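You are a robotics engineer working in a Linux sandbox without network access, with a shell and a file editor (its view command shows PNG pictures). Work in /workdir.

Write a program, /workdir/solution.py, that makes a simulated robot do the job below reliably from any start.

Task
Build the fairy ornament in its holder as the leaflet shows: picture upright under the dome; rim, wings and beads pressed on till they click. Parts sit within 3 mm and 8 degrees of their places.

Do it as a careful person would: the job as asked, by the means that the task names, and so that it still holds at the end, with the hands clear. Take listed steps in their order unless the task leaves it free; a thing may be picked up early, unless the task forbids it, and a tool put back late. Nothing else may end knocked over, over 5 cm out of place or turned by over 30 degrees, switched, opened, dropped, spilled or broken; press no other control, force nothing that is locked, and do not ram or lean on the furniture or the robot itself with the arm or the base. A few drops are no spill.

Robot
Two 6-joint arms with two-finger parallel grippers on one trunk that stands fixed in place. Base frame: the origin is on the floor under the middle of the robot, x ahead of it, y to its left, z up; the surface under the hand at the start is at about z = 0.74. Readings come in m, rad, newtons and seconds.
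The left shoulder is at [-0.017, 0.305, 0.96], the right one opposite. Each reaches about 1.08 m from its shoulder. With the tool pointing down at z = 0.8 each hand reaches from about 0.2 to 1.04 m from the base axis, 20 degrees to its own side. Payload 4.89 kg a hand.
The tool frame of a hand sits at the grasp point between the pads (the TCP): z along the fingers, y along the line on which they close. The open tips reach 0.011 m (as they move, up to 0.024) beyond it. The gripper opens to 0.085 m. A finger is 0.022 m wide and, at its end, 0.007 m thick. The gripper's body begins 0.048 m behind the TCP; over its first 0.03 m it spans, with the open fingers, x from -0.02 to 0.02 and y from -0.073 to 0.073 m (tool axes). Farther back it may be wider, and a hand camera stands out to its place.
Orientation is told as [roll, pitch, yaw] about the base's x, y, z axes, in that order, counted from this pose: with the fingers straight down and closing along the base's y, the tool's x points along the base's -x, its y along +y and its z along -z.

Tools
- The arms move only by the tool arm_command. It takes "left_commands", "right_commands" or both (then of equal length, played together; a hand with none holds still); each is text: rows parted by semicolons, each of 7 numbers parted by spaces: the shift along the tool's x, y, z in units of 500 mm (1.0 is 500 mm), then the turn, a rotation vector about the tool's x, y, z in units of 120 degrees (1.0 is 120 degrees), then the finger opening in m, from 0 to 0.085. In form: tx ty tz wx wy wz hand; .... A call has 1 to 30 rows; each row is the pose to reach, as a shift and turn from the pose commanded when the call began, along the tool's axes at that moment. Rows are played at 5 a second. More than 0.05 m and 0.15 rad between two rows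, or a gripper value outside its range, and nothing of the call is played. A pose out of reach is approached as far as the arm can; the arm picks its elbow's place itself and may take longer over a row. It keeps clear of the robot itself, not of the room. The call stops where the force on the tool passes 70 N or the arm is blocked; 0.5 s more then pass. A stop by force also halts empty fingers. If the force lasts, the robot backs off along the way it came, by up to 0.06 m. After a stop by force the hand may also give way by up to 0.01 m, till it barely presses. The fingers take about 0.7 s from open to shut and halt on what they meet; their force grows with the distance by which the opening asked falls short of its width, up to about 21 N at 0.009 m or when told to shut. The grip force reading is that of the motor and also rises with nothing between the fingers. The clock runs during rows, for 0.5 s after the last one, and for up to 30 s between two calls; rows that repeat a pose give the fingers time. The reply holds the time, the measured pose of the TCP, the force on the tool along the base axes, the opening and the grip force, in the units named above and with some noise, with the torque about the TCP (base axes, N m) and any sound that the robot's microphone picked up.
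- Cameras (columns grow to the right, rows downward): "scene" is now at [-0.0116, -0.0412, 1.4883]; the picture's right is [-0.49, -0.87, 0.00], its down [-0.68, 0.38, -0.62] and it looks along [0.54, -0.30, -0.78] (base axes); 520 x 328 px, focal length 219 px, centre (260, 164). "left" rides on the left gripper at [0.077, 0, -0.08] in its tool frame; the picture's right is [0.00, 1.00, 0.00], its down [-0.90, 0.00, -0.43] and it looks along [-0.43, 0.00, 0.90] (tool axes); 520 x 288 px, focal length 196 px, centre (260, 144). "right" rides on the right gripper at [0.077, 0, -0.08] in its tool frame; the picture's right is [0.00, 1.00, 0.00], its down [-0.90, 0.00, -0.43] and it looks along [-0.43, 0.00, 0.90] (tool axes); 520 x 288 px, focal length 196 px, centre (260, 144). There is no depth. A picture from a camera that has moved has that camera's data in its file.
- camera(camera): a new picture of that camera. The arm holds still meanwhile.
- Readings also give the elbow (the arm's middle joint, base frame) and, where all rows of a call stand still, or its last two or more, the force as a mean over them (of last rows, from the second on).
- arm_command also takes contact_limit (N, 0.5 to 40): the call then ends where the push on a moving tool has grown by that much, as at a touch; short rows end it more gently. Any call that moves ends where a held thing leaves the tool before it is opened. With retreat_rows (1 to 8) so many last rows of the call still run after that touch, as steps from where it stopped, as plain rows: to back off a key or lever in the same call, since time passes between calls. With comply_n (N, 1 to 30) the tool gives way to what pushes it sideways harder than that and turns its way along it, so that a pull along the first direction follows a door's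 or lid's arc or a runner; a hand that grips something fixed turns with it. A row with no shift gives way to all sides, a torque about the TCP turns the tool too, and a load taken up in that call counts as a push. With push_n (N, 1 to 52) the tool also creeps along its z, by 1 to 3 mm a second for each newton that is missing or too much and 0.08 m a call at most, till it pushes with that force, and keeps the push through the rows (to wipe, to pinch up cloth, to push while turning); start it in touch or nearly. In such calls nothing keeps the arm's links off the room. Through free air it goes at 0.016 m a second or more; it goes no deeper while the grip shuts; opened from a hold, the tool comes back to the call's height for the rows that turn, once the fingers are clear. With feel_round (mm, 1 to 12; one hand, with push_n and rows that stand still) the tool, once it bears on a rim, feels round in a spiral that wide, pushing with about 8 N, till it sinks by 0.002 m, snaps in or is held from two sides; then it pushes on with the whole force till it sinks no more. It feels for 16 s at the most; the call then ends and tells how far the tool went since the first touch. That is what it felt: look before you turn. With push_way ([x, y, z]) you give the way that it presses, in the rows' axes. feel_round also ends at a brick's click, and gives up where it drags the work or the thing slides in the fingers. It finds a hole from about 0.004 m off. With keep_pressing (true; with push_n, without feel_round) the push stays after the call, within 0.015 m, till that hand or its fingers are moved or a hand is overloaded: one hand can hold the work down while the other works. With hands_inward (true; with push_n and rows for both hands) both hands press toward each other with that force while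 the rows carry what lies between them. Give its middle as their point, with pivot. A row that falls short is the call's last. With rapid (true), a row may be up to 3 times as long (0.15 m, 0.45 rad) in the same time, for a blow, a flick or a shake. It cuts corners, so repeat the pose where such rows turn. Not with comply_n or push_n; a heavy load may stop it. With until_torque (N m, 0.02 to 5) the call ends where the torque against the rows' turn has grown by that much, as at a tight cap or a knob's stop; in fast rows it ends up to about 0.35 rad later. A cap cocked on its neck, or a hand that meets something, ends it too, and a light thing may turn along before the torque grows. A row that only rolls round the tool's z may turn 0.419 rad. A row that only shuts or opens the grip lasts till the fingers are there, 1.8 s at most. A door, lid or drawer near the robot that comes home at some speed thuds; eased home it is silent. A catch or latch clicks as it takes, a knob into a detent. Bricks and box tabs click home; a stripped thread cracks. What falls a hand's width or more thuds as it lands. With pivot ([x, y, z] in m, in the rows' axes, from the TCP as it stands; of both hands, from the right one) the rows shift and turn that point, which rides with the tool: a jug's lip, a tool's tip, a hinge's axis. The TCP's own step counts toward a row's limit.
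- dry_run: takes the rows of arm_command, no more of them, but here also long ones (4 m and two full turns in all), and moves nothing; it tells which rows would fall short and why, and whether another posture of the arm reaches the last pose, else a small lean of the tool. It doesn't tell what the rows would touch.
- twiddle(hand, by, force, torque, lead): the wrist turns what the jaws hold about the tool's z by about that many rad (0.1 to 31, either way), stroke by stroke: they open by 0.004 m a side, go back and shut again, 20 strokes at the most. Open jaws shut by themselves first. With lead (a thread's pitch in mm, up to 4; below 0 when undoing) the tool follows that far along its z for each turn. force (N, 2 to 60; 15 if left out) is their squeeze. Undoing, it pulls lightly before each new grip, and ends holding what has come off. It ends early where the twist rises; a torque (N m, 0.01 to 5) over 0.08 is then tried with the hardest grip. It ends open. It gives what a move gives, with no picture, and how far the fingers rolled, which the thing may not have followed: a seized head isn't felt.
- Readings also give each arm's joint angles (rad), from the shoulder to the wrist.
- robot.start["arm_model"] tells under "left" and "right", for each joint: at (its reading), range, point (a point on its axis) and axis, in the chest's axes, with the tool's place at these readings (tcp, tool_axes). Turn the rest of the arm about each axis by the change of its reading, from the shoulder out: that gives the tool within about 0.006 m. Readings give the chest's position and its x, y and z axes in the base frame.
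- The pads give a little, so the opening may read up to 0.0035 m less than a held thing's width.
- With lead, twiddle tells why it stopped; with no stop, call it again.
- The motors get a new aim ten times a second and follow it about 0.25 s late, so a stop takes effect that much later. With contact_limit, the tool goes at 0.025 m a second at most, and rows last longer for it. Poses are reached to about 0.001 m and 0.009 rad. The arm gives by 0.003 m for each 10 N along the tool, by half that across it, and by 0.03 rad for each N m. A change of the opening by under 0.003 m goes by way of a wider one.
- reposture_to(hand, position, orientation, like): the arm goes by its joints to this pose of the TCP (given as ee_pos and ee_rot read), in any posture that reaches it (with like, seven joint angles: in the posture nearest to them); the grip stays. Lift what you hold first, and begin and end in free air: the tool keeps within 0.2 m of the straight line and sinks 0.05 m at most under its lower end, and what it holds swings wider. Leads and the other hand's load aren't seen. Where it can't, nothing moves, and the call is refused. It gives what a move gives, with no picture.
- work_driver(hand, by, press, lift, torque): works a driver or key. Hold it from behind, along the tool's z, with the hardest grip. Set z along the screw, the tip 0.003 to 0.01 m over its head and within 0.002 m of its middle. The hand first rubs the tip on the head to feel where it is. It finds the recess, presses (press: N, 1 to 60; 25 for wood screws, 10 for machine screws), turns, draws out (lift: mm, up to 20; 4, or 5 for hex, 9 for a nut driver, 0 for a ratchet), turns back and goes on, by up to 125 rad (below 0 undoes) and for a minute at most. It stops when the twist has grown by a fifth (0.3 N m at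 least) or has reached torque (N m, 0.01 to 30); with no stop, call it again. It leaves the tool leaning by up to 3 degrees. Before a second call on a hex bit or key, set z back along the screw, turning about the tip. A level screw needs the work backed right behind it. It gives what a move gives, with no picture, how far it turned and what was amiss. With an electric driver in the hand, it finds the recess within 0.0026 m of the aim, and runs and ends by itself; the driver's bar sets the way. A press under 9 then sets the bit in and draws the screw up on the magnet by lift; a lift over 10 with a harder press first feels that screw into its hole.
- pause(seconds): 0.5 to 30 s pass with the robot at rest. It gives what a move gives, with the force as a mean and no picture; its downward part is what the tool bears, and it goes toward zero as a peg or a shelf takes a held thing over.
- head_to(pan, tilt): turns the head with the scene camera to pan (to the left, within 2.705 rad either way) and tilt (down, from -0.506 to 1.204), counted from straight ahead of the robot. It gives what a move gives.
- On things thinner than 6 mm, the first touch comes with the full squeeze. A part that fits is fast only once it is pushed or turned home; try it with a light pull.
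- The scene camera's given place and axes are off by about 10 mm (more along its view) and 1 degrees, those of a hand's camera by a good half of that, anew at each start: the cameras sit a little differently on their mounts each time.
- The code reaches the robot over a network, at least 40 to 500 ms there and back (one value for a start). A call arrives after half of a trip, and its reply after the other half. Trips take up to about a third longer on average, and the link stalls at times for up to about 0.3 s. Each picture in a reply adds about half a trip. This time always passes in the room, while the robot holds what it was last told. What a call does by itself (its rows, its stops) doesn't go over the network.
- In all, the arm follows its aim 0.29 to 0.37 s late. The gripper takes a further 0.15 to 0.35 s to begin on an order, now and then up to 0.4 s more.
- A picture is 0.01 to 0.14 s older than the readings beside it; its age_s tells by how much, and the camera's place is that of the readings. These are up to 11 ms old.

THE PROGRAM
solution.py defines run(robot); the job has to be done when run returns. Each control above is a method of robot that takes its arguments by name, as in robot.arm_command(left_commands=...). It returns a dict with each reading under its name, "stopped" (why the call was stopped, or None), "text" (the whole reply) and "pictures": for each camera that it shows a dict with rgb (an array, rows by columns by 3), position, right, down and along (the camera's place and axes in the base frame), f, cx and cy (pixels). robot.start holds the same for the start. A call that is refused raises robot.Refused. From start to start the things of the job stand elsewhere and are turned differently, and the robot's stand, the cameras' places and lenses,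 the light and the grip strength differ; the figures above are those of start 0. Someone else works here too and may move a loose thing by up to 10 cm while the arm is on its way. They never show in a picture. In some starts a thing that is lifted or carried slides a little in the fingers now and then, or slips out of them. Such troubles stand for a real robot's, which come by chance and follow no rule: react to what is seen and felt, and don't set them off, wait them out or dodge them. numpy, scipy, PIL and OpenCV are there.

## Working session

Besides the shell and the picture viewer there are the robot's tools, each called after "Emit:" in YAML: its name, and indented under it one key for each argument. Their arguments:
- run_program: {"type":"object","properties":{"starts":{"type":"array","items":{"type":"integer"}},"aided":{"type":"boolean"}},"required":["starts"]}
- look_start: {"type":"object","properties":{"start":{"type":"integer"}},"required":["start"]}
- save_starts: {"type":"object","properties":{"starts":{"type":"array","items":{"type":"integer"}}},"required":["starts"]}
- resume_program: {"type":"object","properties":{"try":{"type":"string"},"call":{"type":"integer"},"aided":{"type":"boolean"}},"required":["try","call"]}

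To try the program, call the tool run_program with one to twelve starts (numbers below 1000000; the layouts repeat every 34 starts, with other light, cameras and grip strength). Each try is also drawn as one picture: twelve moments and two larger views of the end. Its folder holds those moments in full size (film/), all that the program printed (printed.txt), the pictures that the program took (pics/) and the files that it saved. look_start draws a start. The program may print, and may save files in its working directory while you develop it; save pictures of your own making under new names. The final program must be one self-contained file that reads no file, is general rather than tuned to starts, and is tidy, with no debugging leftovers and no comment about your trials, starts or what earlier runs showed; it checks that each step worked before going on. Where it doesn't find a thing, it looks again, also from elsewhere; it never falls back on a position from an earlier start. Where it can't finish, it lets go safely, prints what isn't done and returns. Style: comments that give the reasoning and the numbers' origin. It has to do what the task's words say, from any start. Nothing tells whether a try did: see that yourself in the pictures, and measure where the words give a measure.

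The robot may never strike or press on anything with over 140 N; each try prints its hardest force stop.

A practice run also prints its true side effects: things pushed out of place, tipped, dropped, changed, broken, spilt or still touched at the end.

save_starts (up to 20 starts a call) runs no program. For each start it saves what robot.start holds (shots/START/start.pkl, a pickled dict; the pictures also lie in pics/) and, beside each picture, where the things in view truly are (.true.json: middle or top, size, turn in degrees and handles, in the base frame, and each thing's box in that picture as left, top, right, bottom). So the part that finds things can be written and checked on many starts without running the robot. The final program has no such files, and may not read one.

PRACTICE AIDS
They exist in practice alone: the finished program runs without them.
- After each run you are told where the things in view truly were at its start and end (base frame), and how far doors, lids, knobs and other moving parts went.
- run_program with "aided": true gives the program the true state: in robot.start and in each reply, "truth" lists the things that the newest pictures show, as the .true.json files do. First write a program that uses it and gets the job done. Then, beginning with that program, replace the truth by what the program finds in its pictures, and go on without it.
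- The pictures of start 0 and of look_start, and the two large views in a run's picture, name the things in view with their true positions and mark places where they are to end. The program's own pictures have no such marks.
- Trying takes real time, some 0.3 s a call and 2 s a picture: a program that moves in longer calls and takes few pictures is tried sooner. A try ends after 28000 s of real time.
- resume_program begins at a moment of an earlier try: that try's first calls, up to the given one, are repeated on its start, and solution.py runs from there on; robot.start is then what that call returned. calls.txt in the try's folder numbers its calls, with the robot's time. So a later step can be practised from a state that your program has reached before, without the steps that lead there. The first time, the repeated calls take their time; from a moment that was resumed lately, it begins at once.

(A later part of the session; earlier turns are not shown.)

View /workdir/v/m0.png

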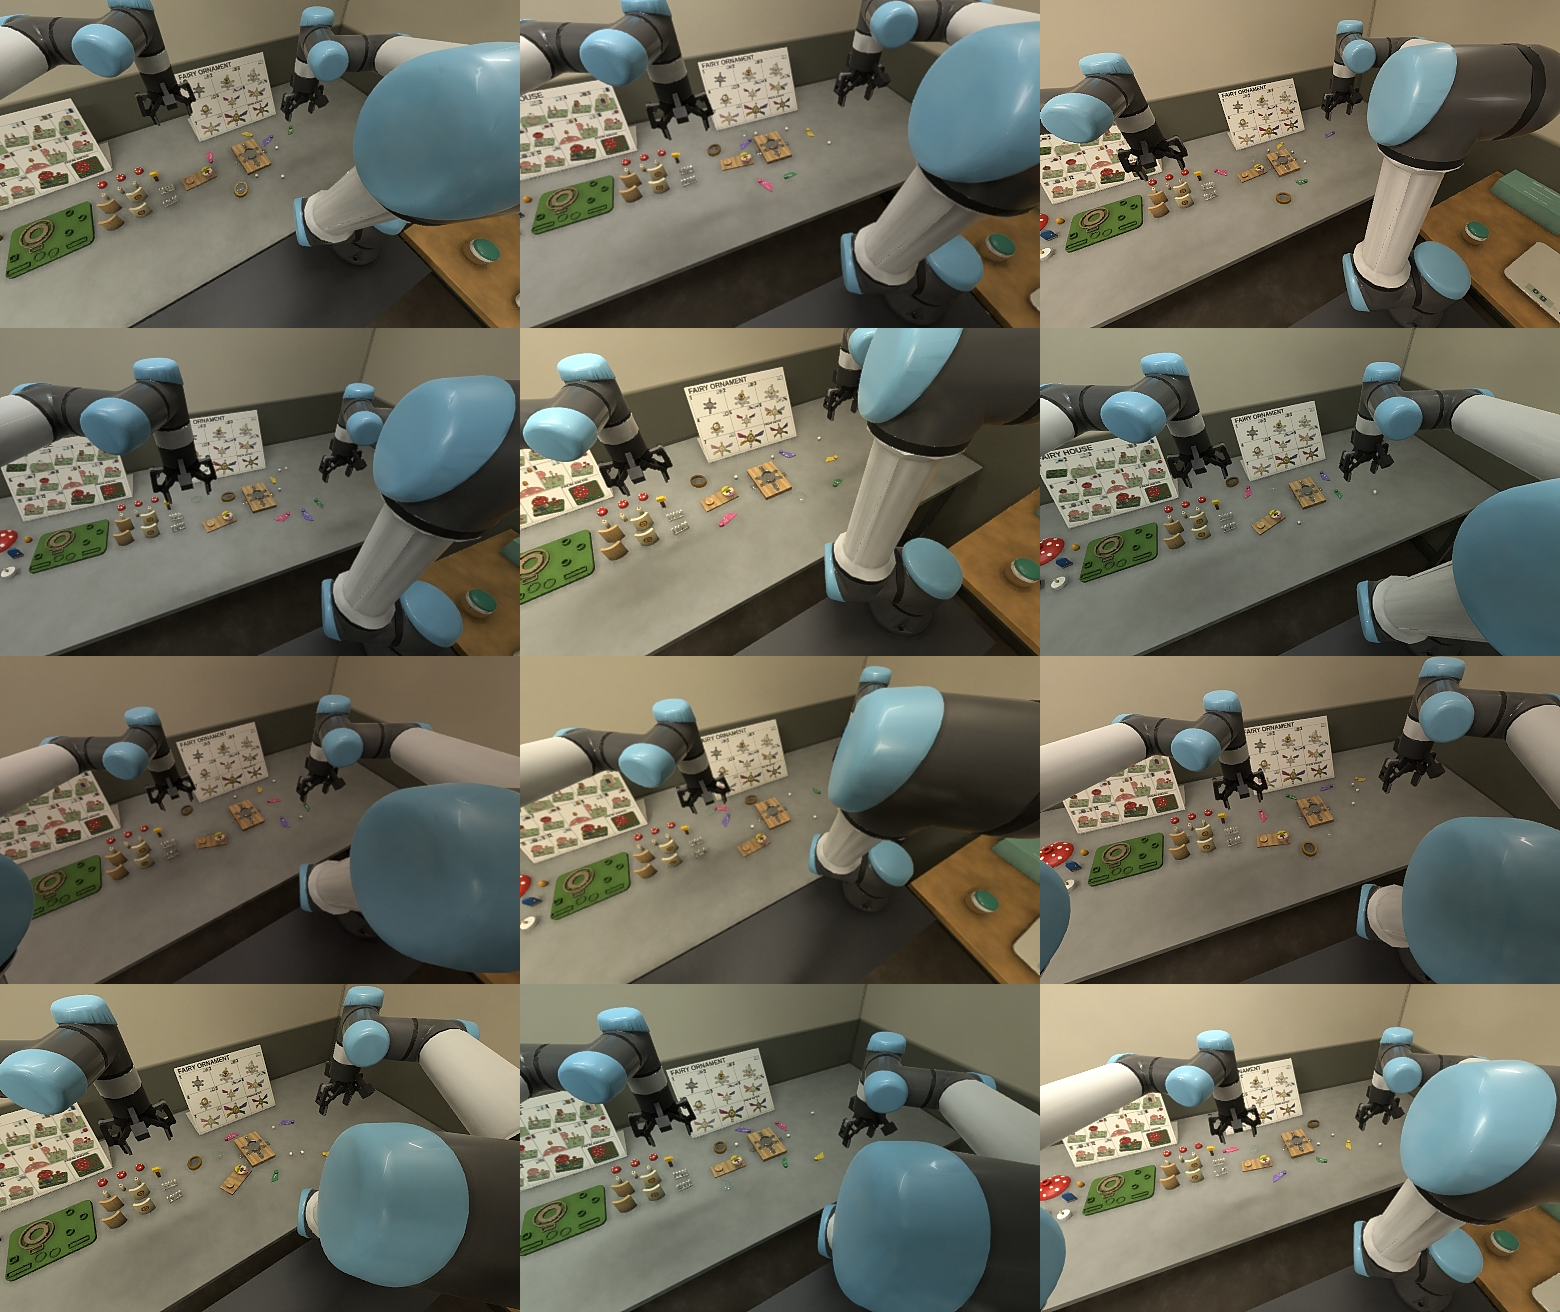

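View /workdir/v/r0.png

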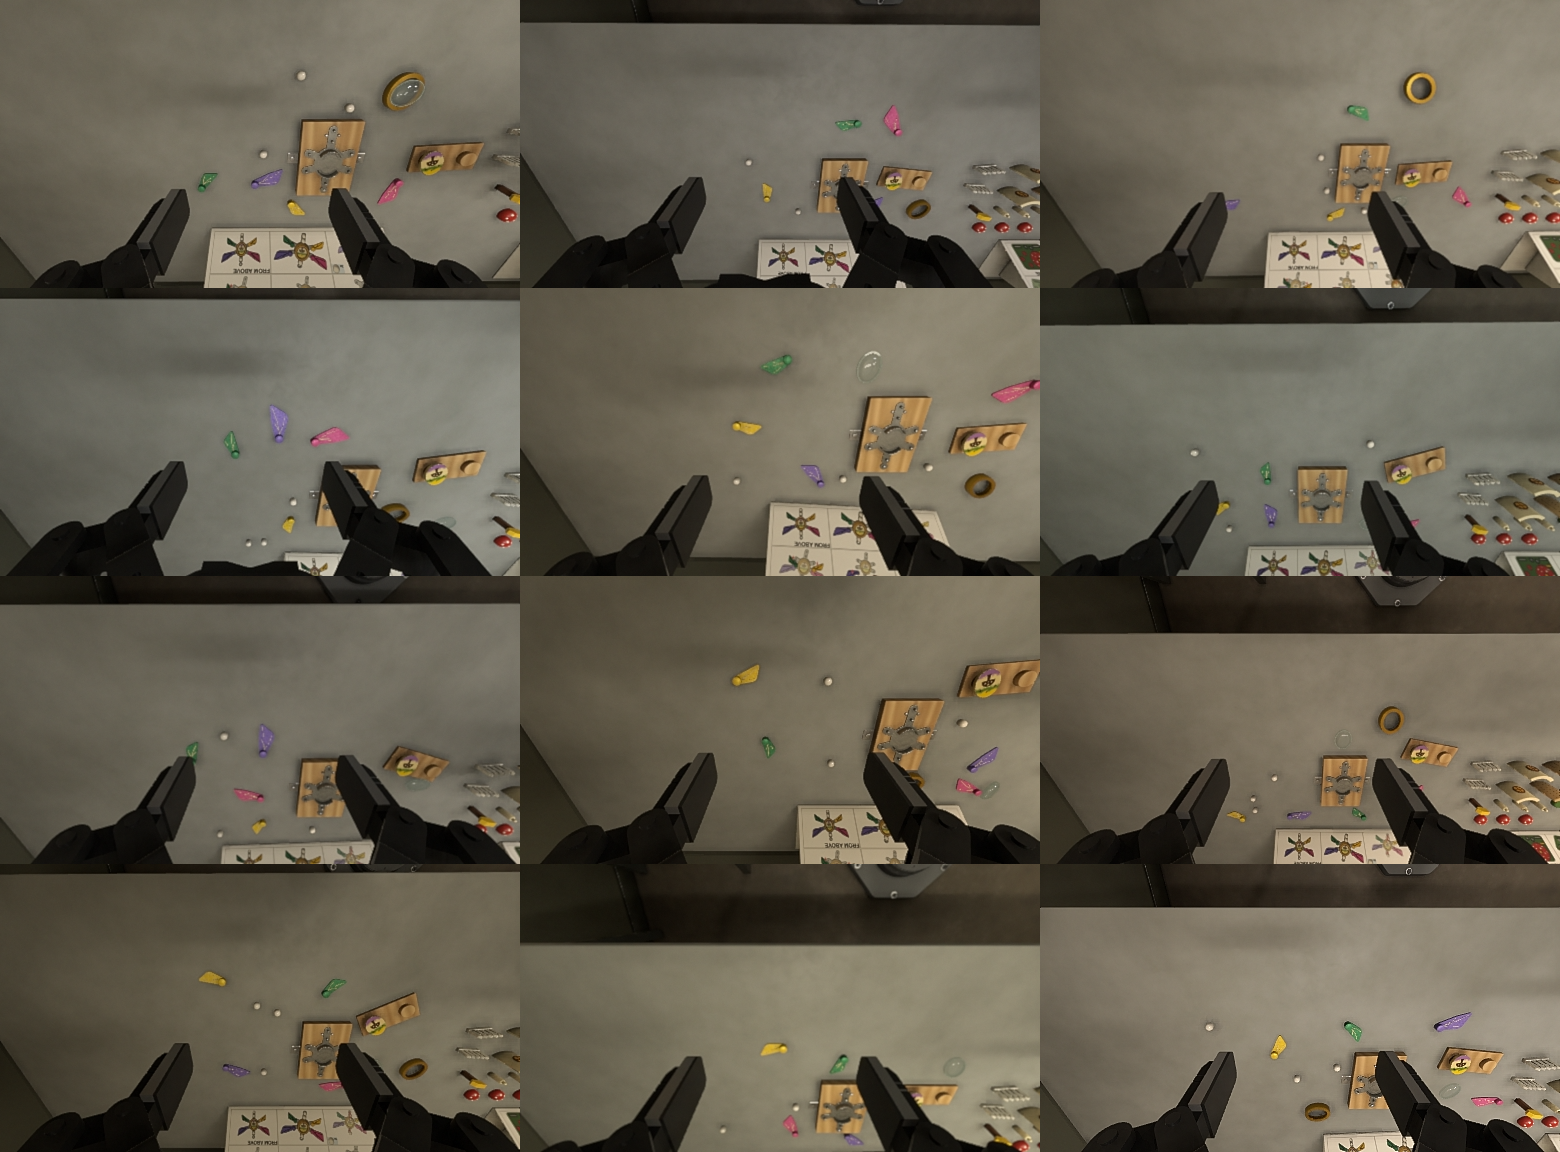

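```bash
cd /workdir; cat > base_lib.py <<'E'
import numpy as np, cv2, pickle
from scipy.spatial.transform import Rotation as Rot
R0=np.diag([-1.,1.,-1.])
def rpy(r): return Rot.from_euler('xyz',r).as_matrix()@R0
def pose(yaw=0,pitch=0,roll=0): return Rot.from_euler('xyz',[roll,pitch,yaw],degrees=True).as_matrix()@R0
class Bot:
    def __init__(s,robot):
        s.r=robot; s.last=robot.start; s.open={h:min(.085,s.last[h+'_gripper_width']) for h in('left','right')}; s.log=[]
    def P(s,h): return np.array(s.last[h+'_ee_pos']),rpy(s.last[h+'_ee_rot'])
    def rows(s,h,p,R,w,step=.045,astep=.14):
        p0,Ra=s.P(h); d=Ra.T@(np.array(p)-p0); v=Rot.from_matrix(Ra.T@R).as_rotvec()
        n=max(1,int(np.ceil(max(np.linalg.norm(d)/step,np.linalg.norm(v)/astep))))
        return [list(d*k/n/.5)+list(v*k/n/np.radians(120))+[w] for k in range(1,n+1)]
    def send(s,h,rows,**kw):
        t='; '.join(' '.join('%.6f'%x for x in r) for r in rows)
        s.last=s.r.arm_command(**{h+'_commands':t},**kw); s.open[h]=rows[-1][6]
        return s.last
    def go(s,h,p,R=None,w=None,step=.045,hold=0,**kw):
        if R is None: R=s.P(h)[1]
        if w is None: w=s.open[h]
        while True:
            rows=s.rows(h,p,R,w,step)
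            if len(rows)+hold<=30: return s.send(h,rows+[rows[-1]]*hold,**kw)
            s.send(h,rows[:28],**kw)
    def pic(s,c,tag=''):
        o=s.r.camera(camera=c); q=dict(o['pictures'][c]); q['tag']=tag; q['truth']=o.get('truth'); q['cam']=c
        q['read']={k:v for k,v in s.last.items() if k not in('pictures','text')}
        s.log.append(q); return q
    def save(s): pickle.dump(s.log,open('log.pkl','wb'))
E
cat base_lib.py > solution.py; cat >> solution.py <<'E'
def run(robot):
    b=Bot(robot)
    print(robot.start.keys())
    T={t['name']:t for t in robot.start['truth']['things']} if isinstance(robot.start['truth'],dict) else {t['name']:t for t in robot.start['truth']}
    print(robot.start['truth'])
    o=b.go('left',[.45,.25,1.05],pose()); print(o['text'],list(o['pictures']), o.keys())
    hx,hy=.559,-.32
    for y in(-.47,-.37,-.27):
        for z in (.98,.90):
            o=b.go('right',[hx+.13,y,z],pose(0,-25)); print(o['right_ee_pos'],o['right_ee_rot'],o['stopped'])
            o=b.pic('right','leaf')
    o=robot.camera(camera='right'); print(o.keys(),o['text'])
    for dx,z in((0,.9),(0.03,.83),(0.03,.80),(0.07,.80),(-.02,.80)):
        b.go('right',[hx+dx,hy,z],pose()); b.pic('right','holder')
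    for n in ['dusted clay oval','brass rim','pink wing','purple wing','green wing','yellow wing','pearl bead']:
        c=T[n]['centre']
        p,R=b.P('right'); b.go('right',[p[0],p[1],.85],pose())
        b.go('right',[c[0]+.02,c[1],.85],pose())
        b.go('right',[c[0]+.02,c[1],c[2]+.045],pose()); b.pic('right',n)
    b.go('right',[c[0],c[1],.95],pose())
    b.save()
E
```

```text
(no output)
```

Emit:
run_program:
  starts: [0]
  aided: true

```text
start 0: the program ran to its end; ended at 79 s after 53 calls; force stops 0; side effects: none; picture: runs/004_start0/film.png
truly, at the start (base frame, m): dusted clay oval middle [0.561, -0.12, 0.761], turned -75.0 degrees; glass dome middle [0.427, -0.208, 0.761], turned -159.0 degrees; brass rim middle [0.426, -0.207, 0.747], turned 57.0 degrees; purple wing middle [0.608, -0.44, 0.746], turned 84.0 degrees; pink wing middle [0.646, -0.167, 0.746], turned -166.0 degrees; green wing middle [0.617, -0.568, 0.746], turned 174.0 degrees; yellow wing middle [0.692, -0.371, 0.746], turned -178.0 degrees; pearl bead middle [0.454, -0.293, 0.747], turned -161.0 degrees; pearl bead middle [0.547, -0.447, 0.747], turned -153.0 degrees; pearl bead middle [0.398, -0.384, 0.747], turned -72.0 degrees; ornament back middle [0.559, -0.32, 0.764], turned -90.0 degrees; drying rest middle [0.559, -0.083, 0.749], turned -87.0 degrees; picket fence middle [0.56, 0.045, 0.757], turned -94.0 degrees; signpost middle [0.634, 0.066, 0.765], turned -100.0 degrees; picket fence middle [0.5, 0.045, 0.757], turned -85.0 degrees; window wall middle [0.572, 0.145, 0.771], turned -84.0 degrees
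truly, at the end (base frame, m): dusted clay oval middle [0.561, -0.12, 0.761], turned -75.0 degrees; glass dome middle [0.427, -0.208, 0.761], turned -159.0 degrees; brass rim middle [0.426, -0.207, 0.747], turned 57.0 degrees; purple wing middle [0.608, -0.44, 0.746], turned 84.0 degrees; pink wing middle [0.646, -0.167, 0.746], turned -166.0 degrees; green wing middle [0.617, -0.568, 0.746], turned 174.0 degrees; yellow wing middle [0.692, -0.371, 0.746], turned -178.0 degrees; pearl bead middle [0.454, -0.293, 0.747], turned -161.0 degrees; pearl bead middle [0.547, -0.447, 0.747], turned -153.0 degrees; pearl bead middle [0.398, -0.384, 0.747], turned -72.0 degrees; ornament back middle [0.559, -0.32, 0.764], turned -90.0 degrees; plain wall middle [0.502, 0.24, 0.771], turned -86.0 degrees; window wall middle [0.502, 0.145, 0.771], turned -93.0 degrees; plain wall middle [0.572, 0.24, 0.771], turned -95.0 degrees; window wall middle [0.572, 0.145, 0.771], turned -84.0 degrees; toadstool stem middle [0.64, 0.255, 0.759], turned -90.0 degrees
'ornament back', 'centre': [0.559, -0.32, 0.764], 'size': [0.101, 0.151, 0.013], 'yaw': -90.0, 'tilt': 0, 'foot_top_z': [0.758, 0.771]}, {'name': 'drying rest', 'centre': [0.559, -0.083, 0.749], 'size': [0.13, 0.06, 0.018], 'yaw': -87.0, 'tilt': 0, 'foot_top_z': [0.74, 0.758]}, {'name': 'picket fence', 'centre': [0.56, 0.045, 0.757], 'size': [0.052, 0.01, 0.035], 'yaw': -94.0, 'tilt': 0, 'foot_top_z': [0.74, 0.775]}, {'name': 'signpost', 'centre': [0.634, 0.066, 0.765], 'size': [0.032, 0.012, 0.05], 'yaw': -100.0, 'tilt': 0, 'foot_top_z': [0.74, 0.79]}, {'name': 'picket fence', 'centre': [0.5, 0.045, 0.757], 'size': [0.052, 0.01, 0.035], 'yaw': -85.0, 'tilt': 0, 'foot_top_z': [0.74, 0.775]}, {'name': 'window wall', 'centre': [0.572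, 0.145, 0.771], 'size': [0.057, 0.018, 0.062], 'yaw': -84.0, 'tilt': 0, 'foot_top_z': [0.74, 0.802]}]
t: 2.6
left_ee_pos: [0.4483, 0.2487, 1.0497]
left_ee_rot: [-0.004, -0.002, 0.0]
left_wrist_force: [0.1, -1.1, 0.4]
left_torque: [-0.03, -0.02, 0.0]
left_gripper_width: 0.0853
left_grip_force: 0.1
left_joint angles: [0.093, -0.19, 0.0, 1.981, 1.792, 1.567, 0.091]
left_elbow: [-0.024, 0.4207, 1.3773]
right_ee_pos: [0.4407, -0.4525, 1.011]
right_ee_rot: [0.0, 0.0, 0.0]
right_wrist_force: [-0.3, -0.7, -0.1]
right_torque: [-0.04, 0.01, -0.01]
right_gripper_width: 0.0849
right_grip_force: 0.0
right_joint angles: [-0.443, -0.279, 0.0, 2.149, 1.871, 1.571, -0.443]
right_elbow: [-0.041, -0.3612, 1.3709]
left joints allow a turn about the tool's z of: [3.142, -2.967]
chest position: [0.0001, 0.0001, 0.9599]
chest axes: [[1.0, 0.0001, 0.0001], [-0.0001, 1.0, -0.0001], [-0.0001, 0.0001, 1.0]]
head pan, tilt: [-0.506, 0.899] [] dict_keys(['stopped', 'text', 't', 'left_ee_pos', 'left_ee_rot', 'left_wrist_force', 'left_torque', 'left_gripper_width', 'left_grip_force', 'left_joint angles', 'left_elbow', 'right_ee_pos', 'right_ee_rot', 'right_wrist_force', 'right_torque', 'right_gripper_width', 'right_grip_force', 'right_joint angles', 'right_elbow', "left joints allow a turn about the tool's z of", 'chest position', 'chest axes', 'head pan, tilt', 'truth', 'pictures'])
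[0.6906, -0.471, 0.9793] [0.001, -0.433, -0.002] None
[0.686, -0.4697, 0.9] [-0.002, -0.44, 0.0] None
[0.6883, -0.371, 0.9792] [0.0, -0.435, 0.005] None
[0.6901, -0.3707, 0.9022] [0.002, -0.436, -0.004] None
[0.6896, -0.2666, 0.9803] [0.0, -0.436, -0.004] None
[0.6901, -0.2701, 0.9004] [0.002, -0.438, 0.005] None
dict_keys(['stopped', 'text', 'taken', 'truth', 'pictures']) taken
```

```bash
cd /workdir; ls runs/004_start0 runs/004_start0/*/; cat runs/004_start0/calls.txt | head -20; cat > mont.py <<'E'
import sys,cv2,numpy as np
def mont(ims,dst,cols=2,s=1.5):
    ims=[cv2.resize(i,None,fx=s,fy=s,interpolation=cv2.INTER_CUBIC) for i in ims]
    H=max(i.shape[0] for i in ims);W=max(i.shape[1] for i in ims)
    ims=[cv2.copyMakeBorder(i,0,H-i.shape[0]+2,0,W-i.shape[1]+2,0) for i in ims]
    while len(ims)%cols: ims.append(ims[0]*0)
    cv2.imwrite(dst,np.vstack([np.hstack(ims[i:i+cols]) for i in range(0,len(ims),cols)]))
if __name__=='__main__':
    mont([cv2.imread(f) for f in sys.argv[4:]],sys.argv[1],int(sys.argv[2]),float(sys.argv[3]))
E
python3 - <<'E'
import pickle,cv2
from mont import mont
L=pickle.load(open('runs/004_start0/log.pkl','rb'))
mont([cv2.rotate(q['rgb'][...,::-1],cv2.ROTATE_180) for q in L[:6]],'v/a.png',2,1.8)
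mont([cv2.rotate(q['rgb'][...,::-1],cv2.ROTATE_180) for q in L[6:11]],'v/b.png',2,1.8)
mont([cv2.rotate(q['rgb'][...,::-1],cv2.ROTATE_180) for q in L[11:]],'v/c.png',2,1.8)
E
```

```text
runs/004_start0:
calls.txt
film
film.png
log.pkl
pics
printed.txt
solution.py

runs/004_start0/film/:
00_0s.png
01_5s.png
02_12s.png
03_23s.png
04_30s.png
05_35s.png
06_42s.png
07_48s.png
08_55s.png
09_68s.png
10_74s.png
11_79s.png

runs/004_start0/pics/:
000_left.json
000_left.png
000_right.json
000_right.png
000_scene.json
000_scene.png
004_right.json
004_right.png
006_right.json
006_right.png
008_right.json
008_right.png
011_right.json
011_right.png
013_right.json
013_right.png
015_right.json
015_right.png
017_right.json
017_right.png
019_right.json
019_right.png
022_right.json
022_right.png
024_right.json
024_right.png
026_right.json
026_right.png
029_right.json
029_right.png
034_right.json
034_right.png
039_right.json
039_right.png
044_right.json
044_right.png
049_right.json
049_right.png
054_right.json
054_right.png
059_right.json
059_right.png
064_right.json
064_right.png
1 2.6 s arm_command
2 5.1 s arm_command
3 5.6 s camera
4 7.4 s arm_command
5 7.9 s camera
6 9.8 s arm_command
7 10.3 s camera
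8 12.2 s arm_command
9 12.8 s camera
10 14.8 s arm_command
11 15.3 s camera
12 17.1 s arm_command
13 17.5 s camera
14 18.3 s camera
15 20.8 s arm_command
16 21.2 s camera
17 23.1 s arm_command
18 23.6 s camera
19 25.2 s arm_command
20 25.7 s camera
```

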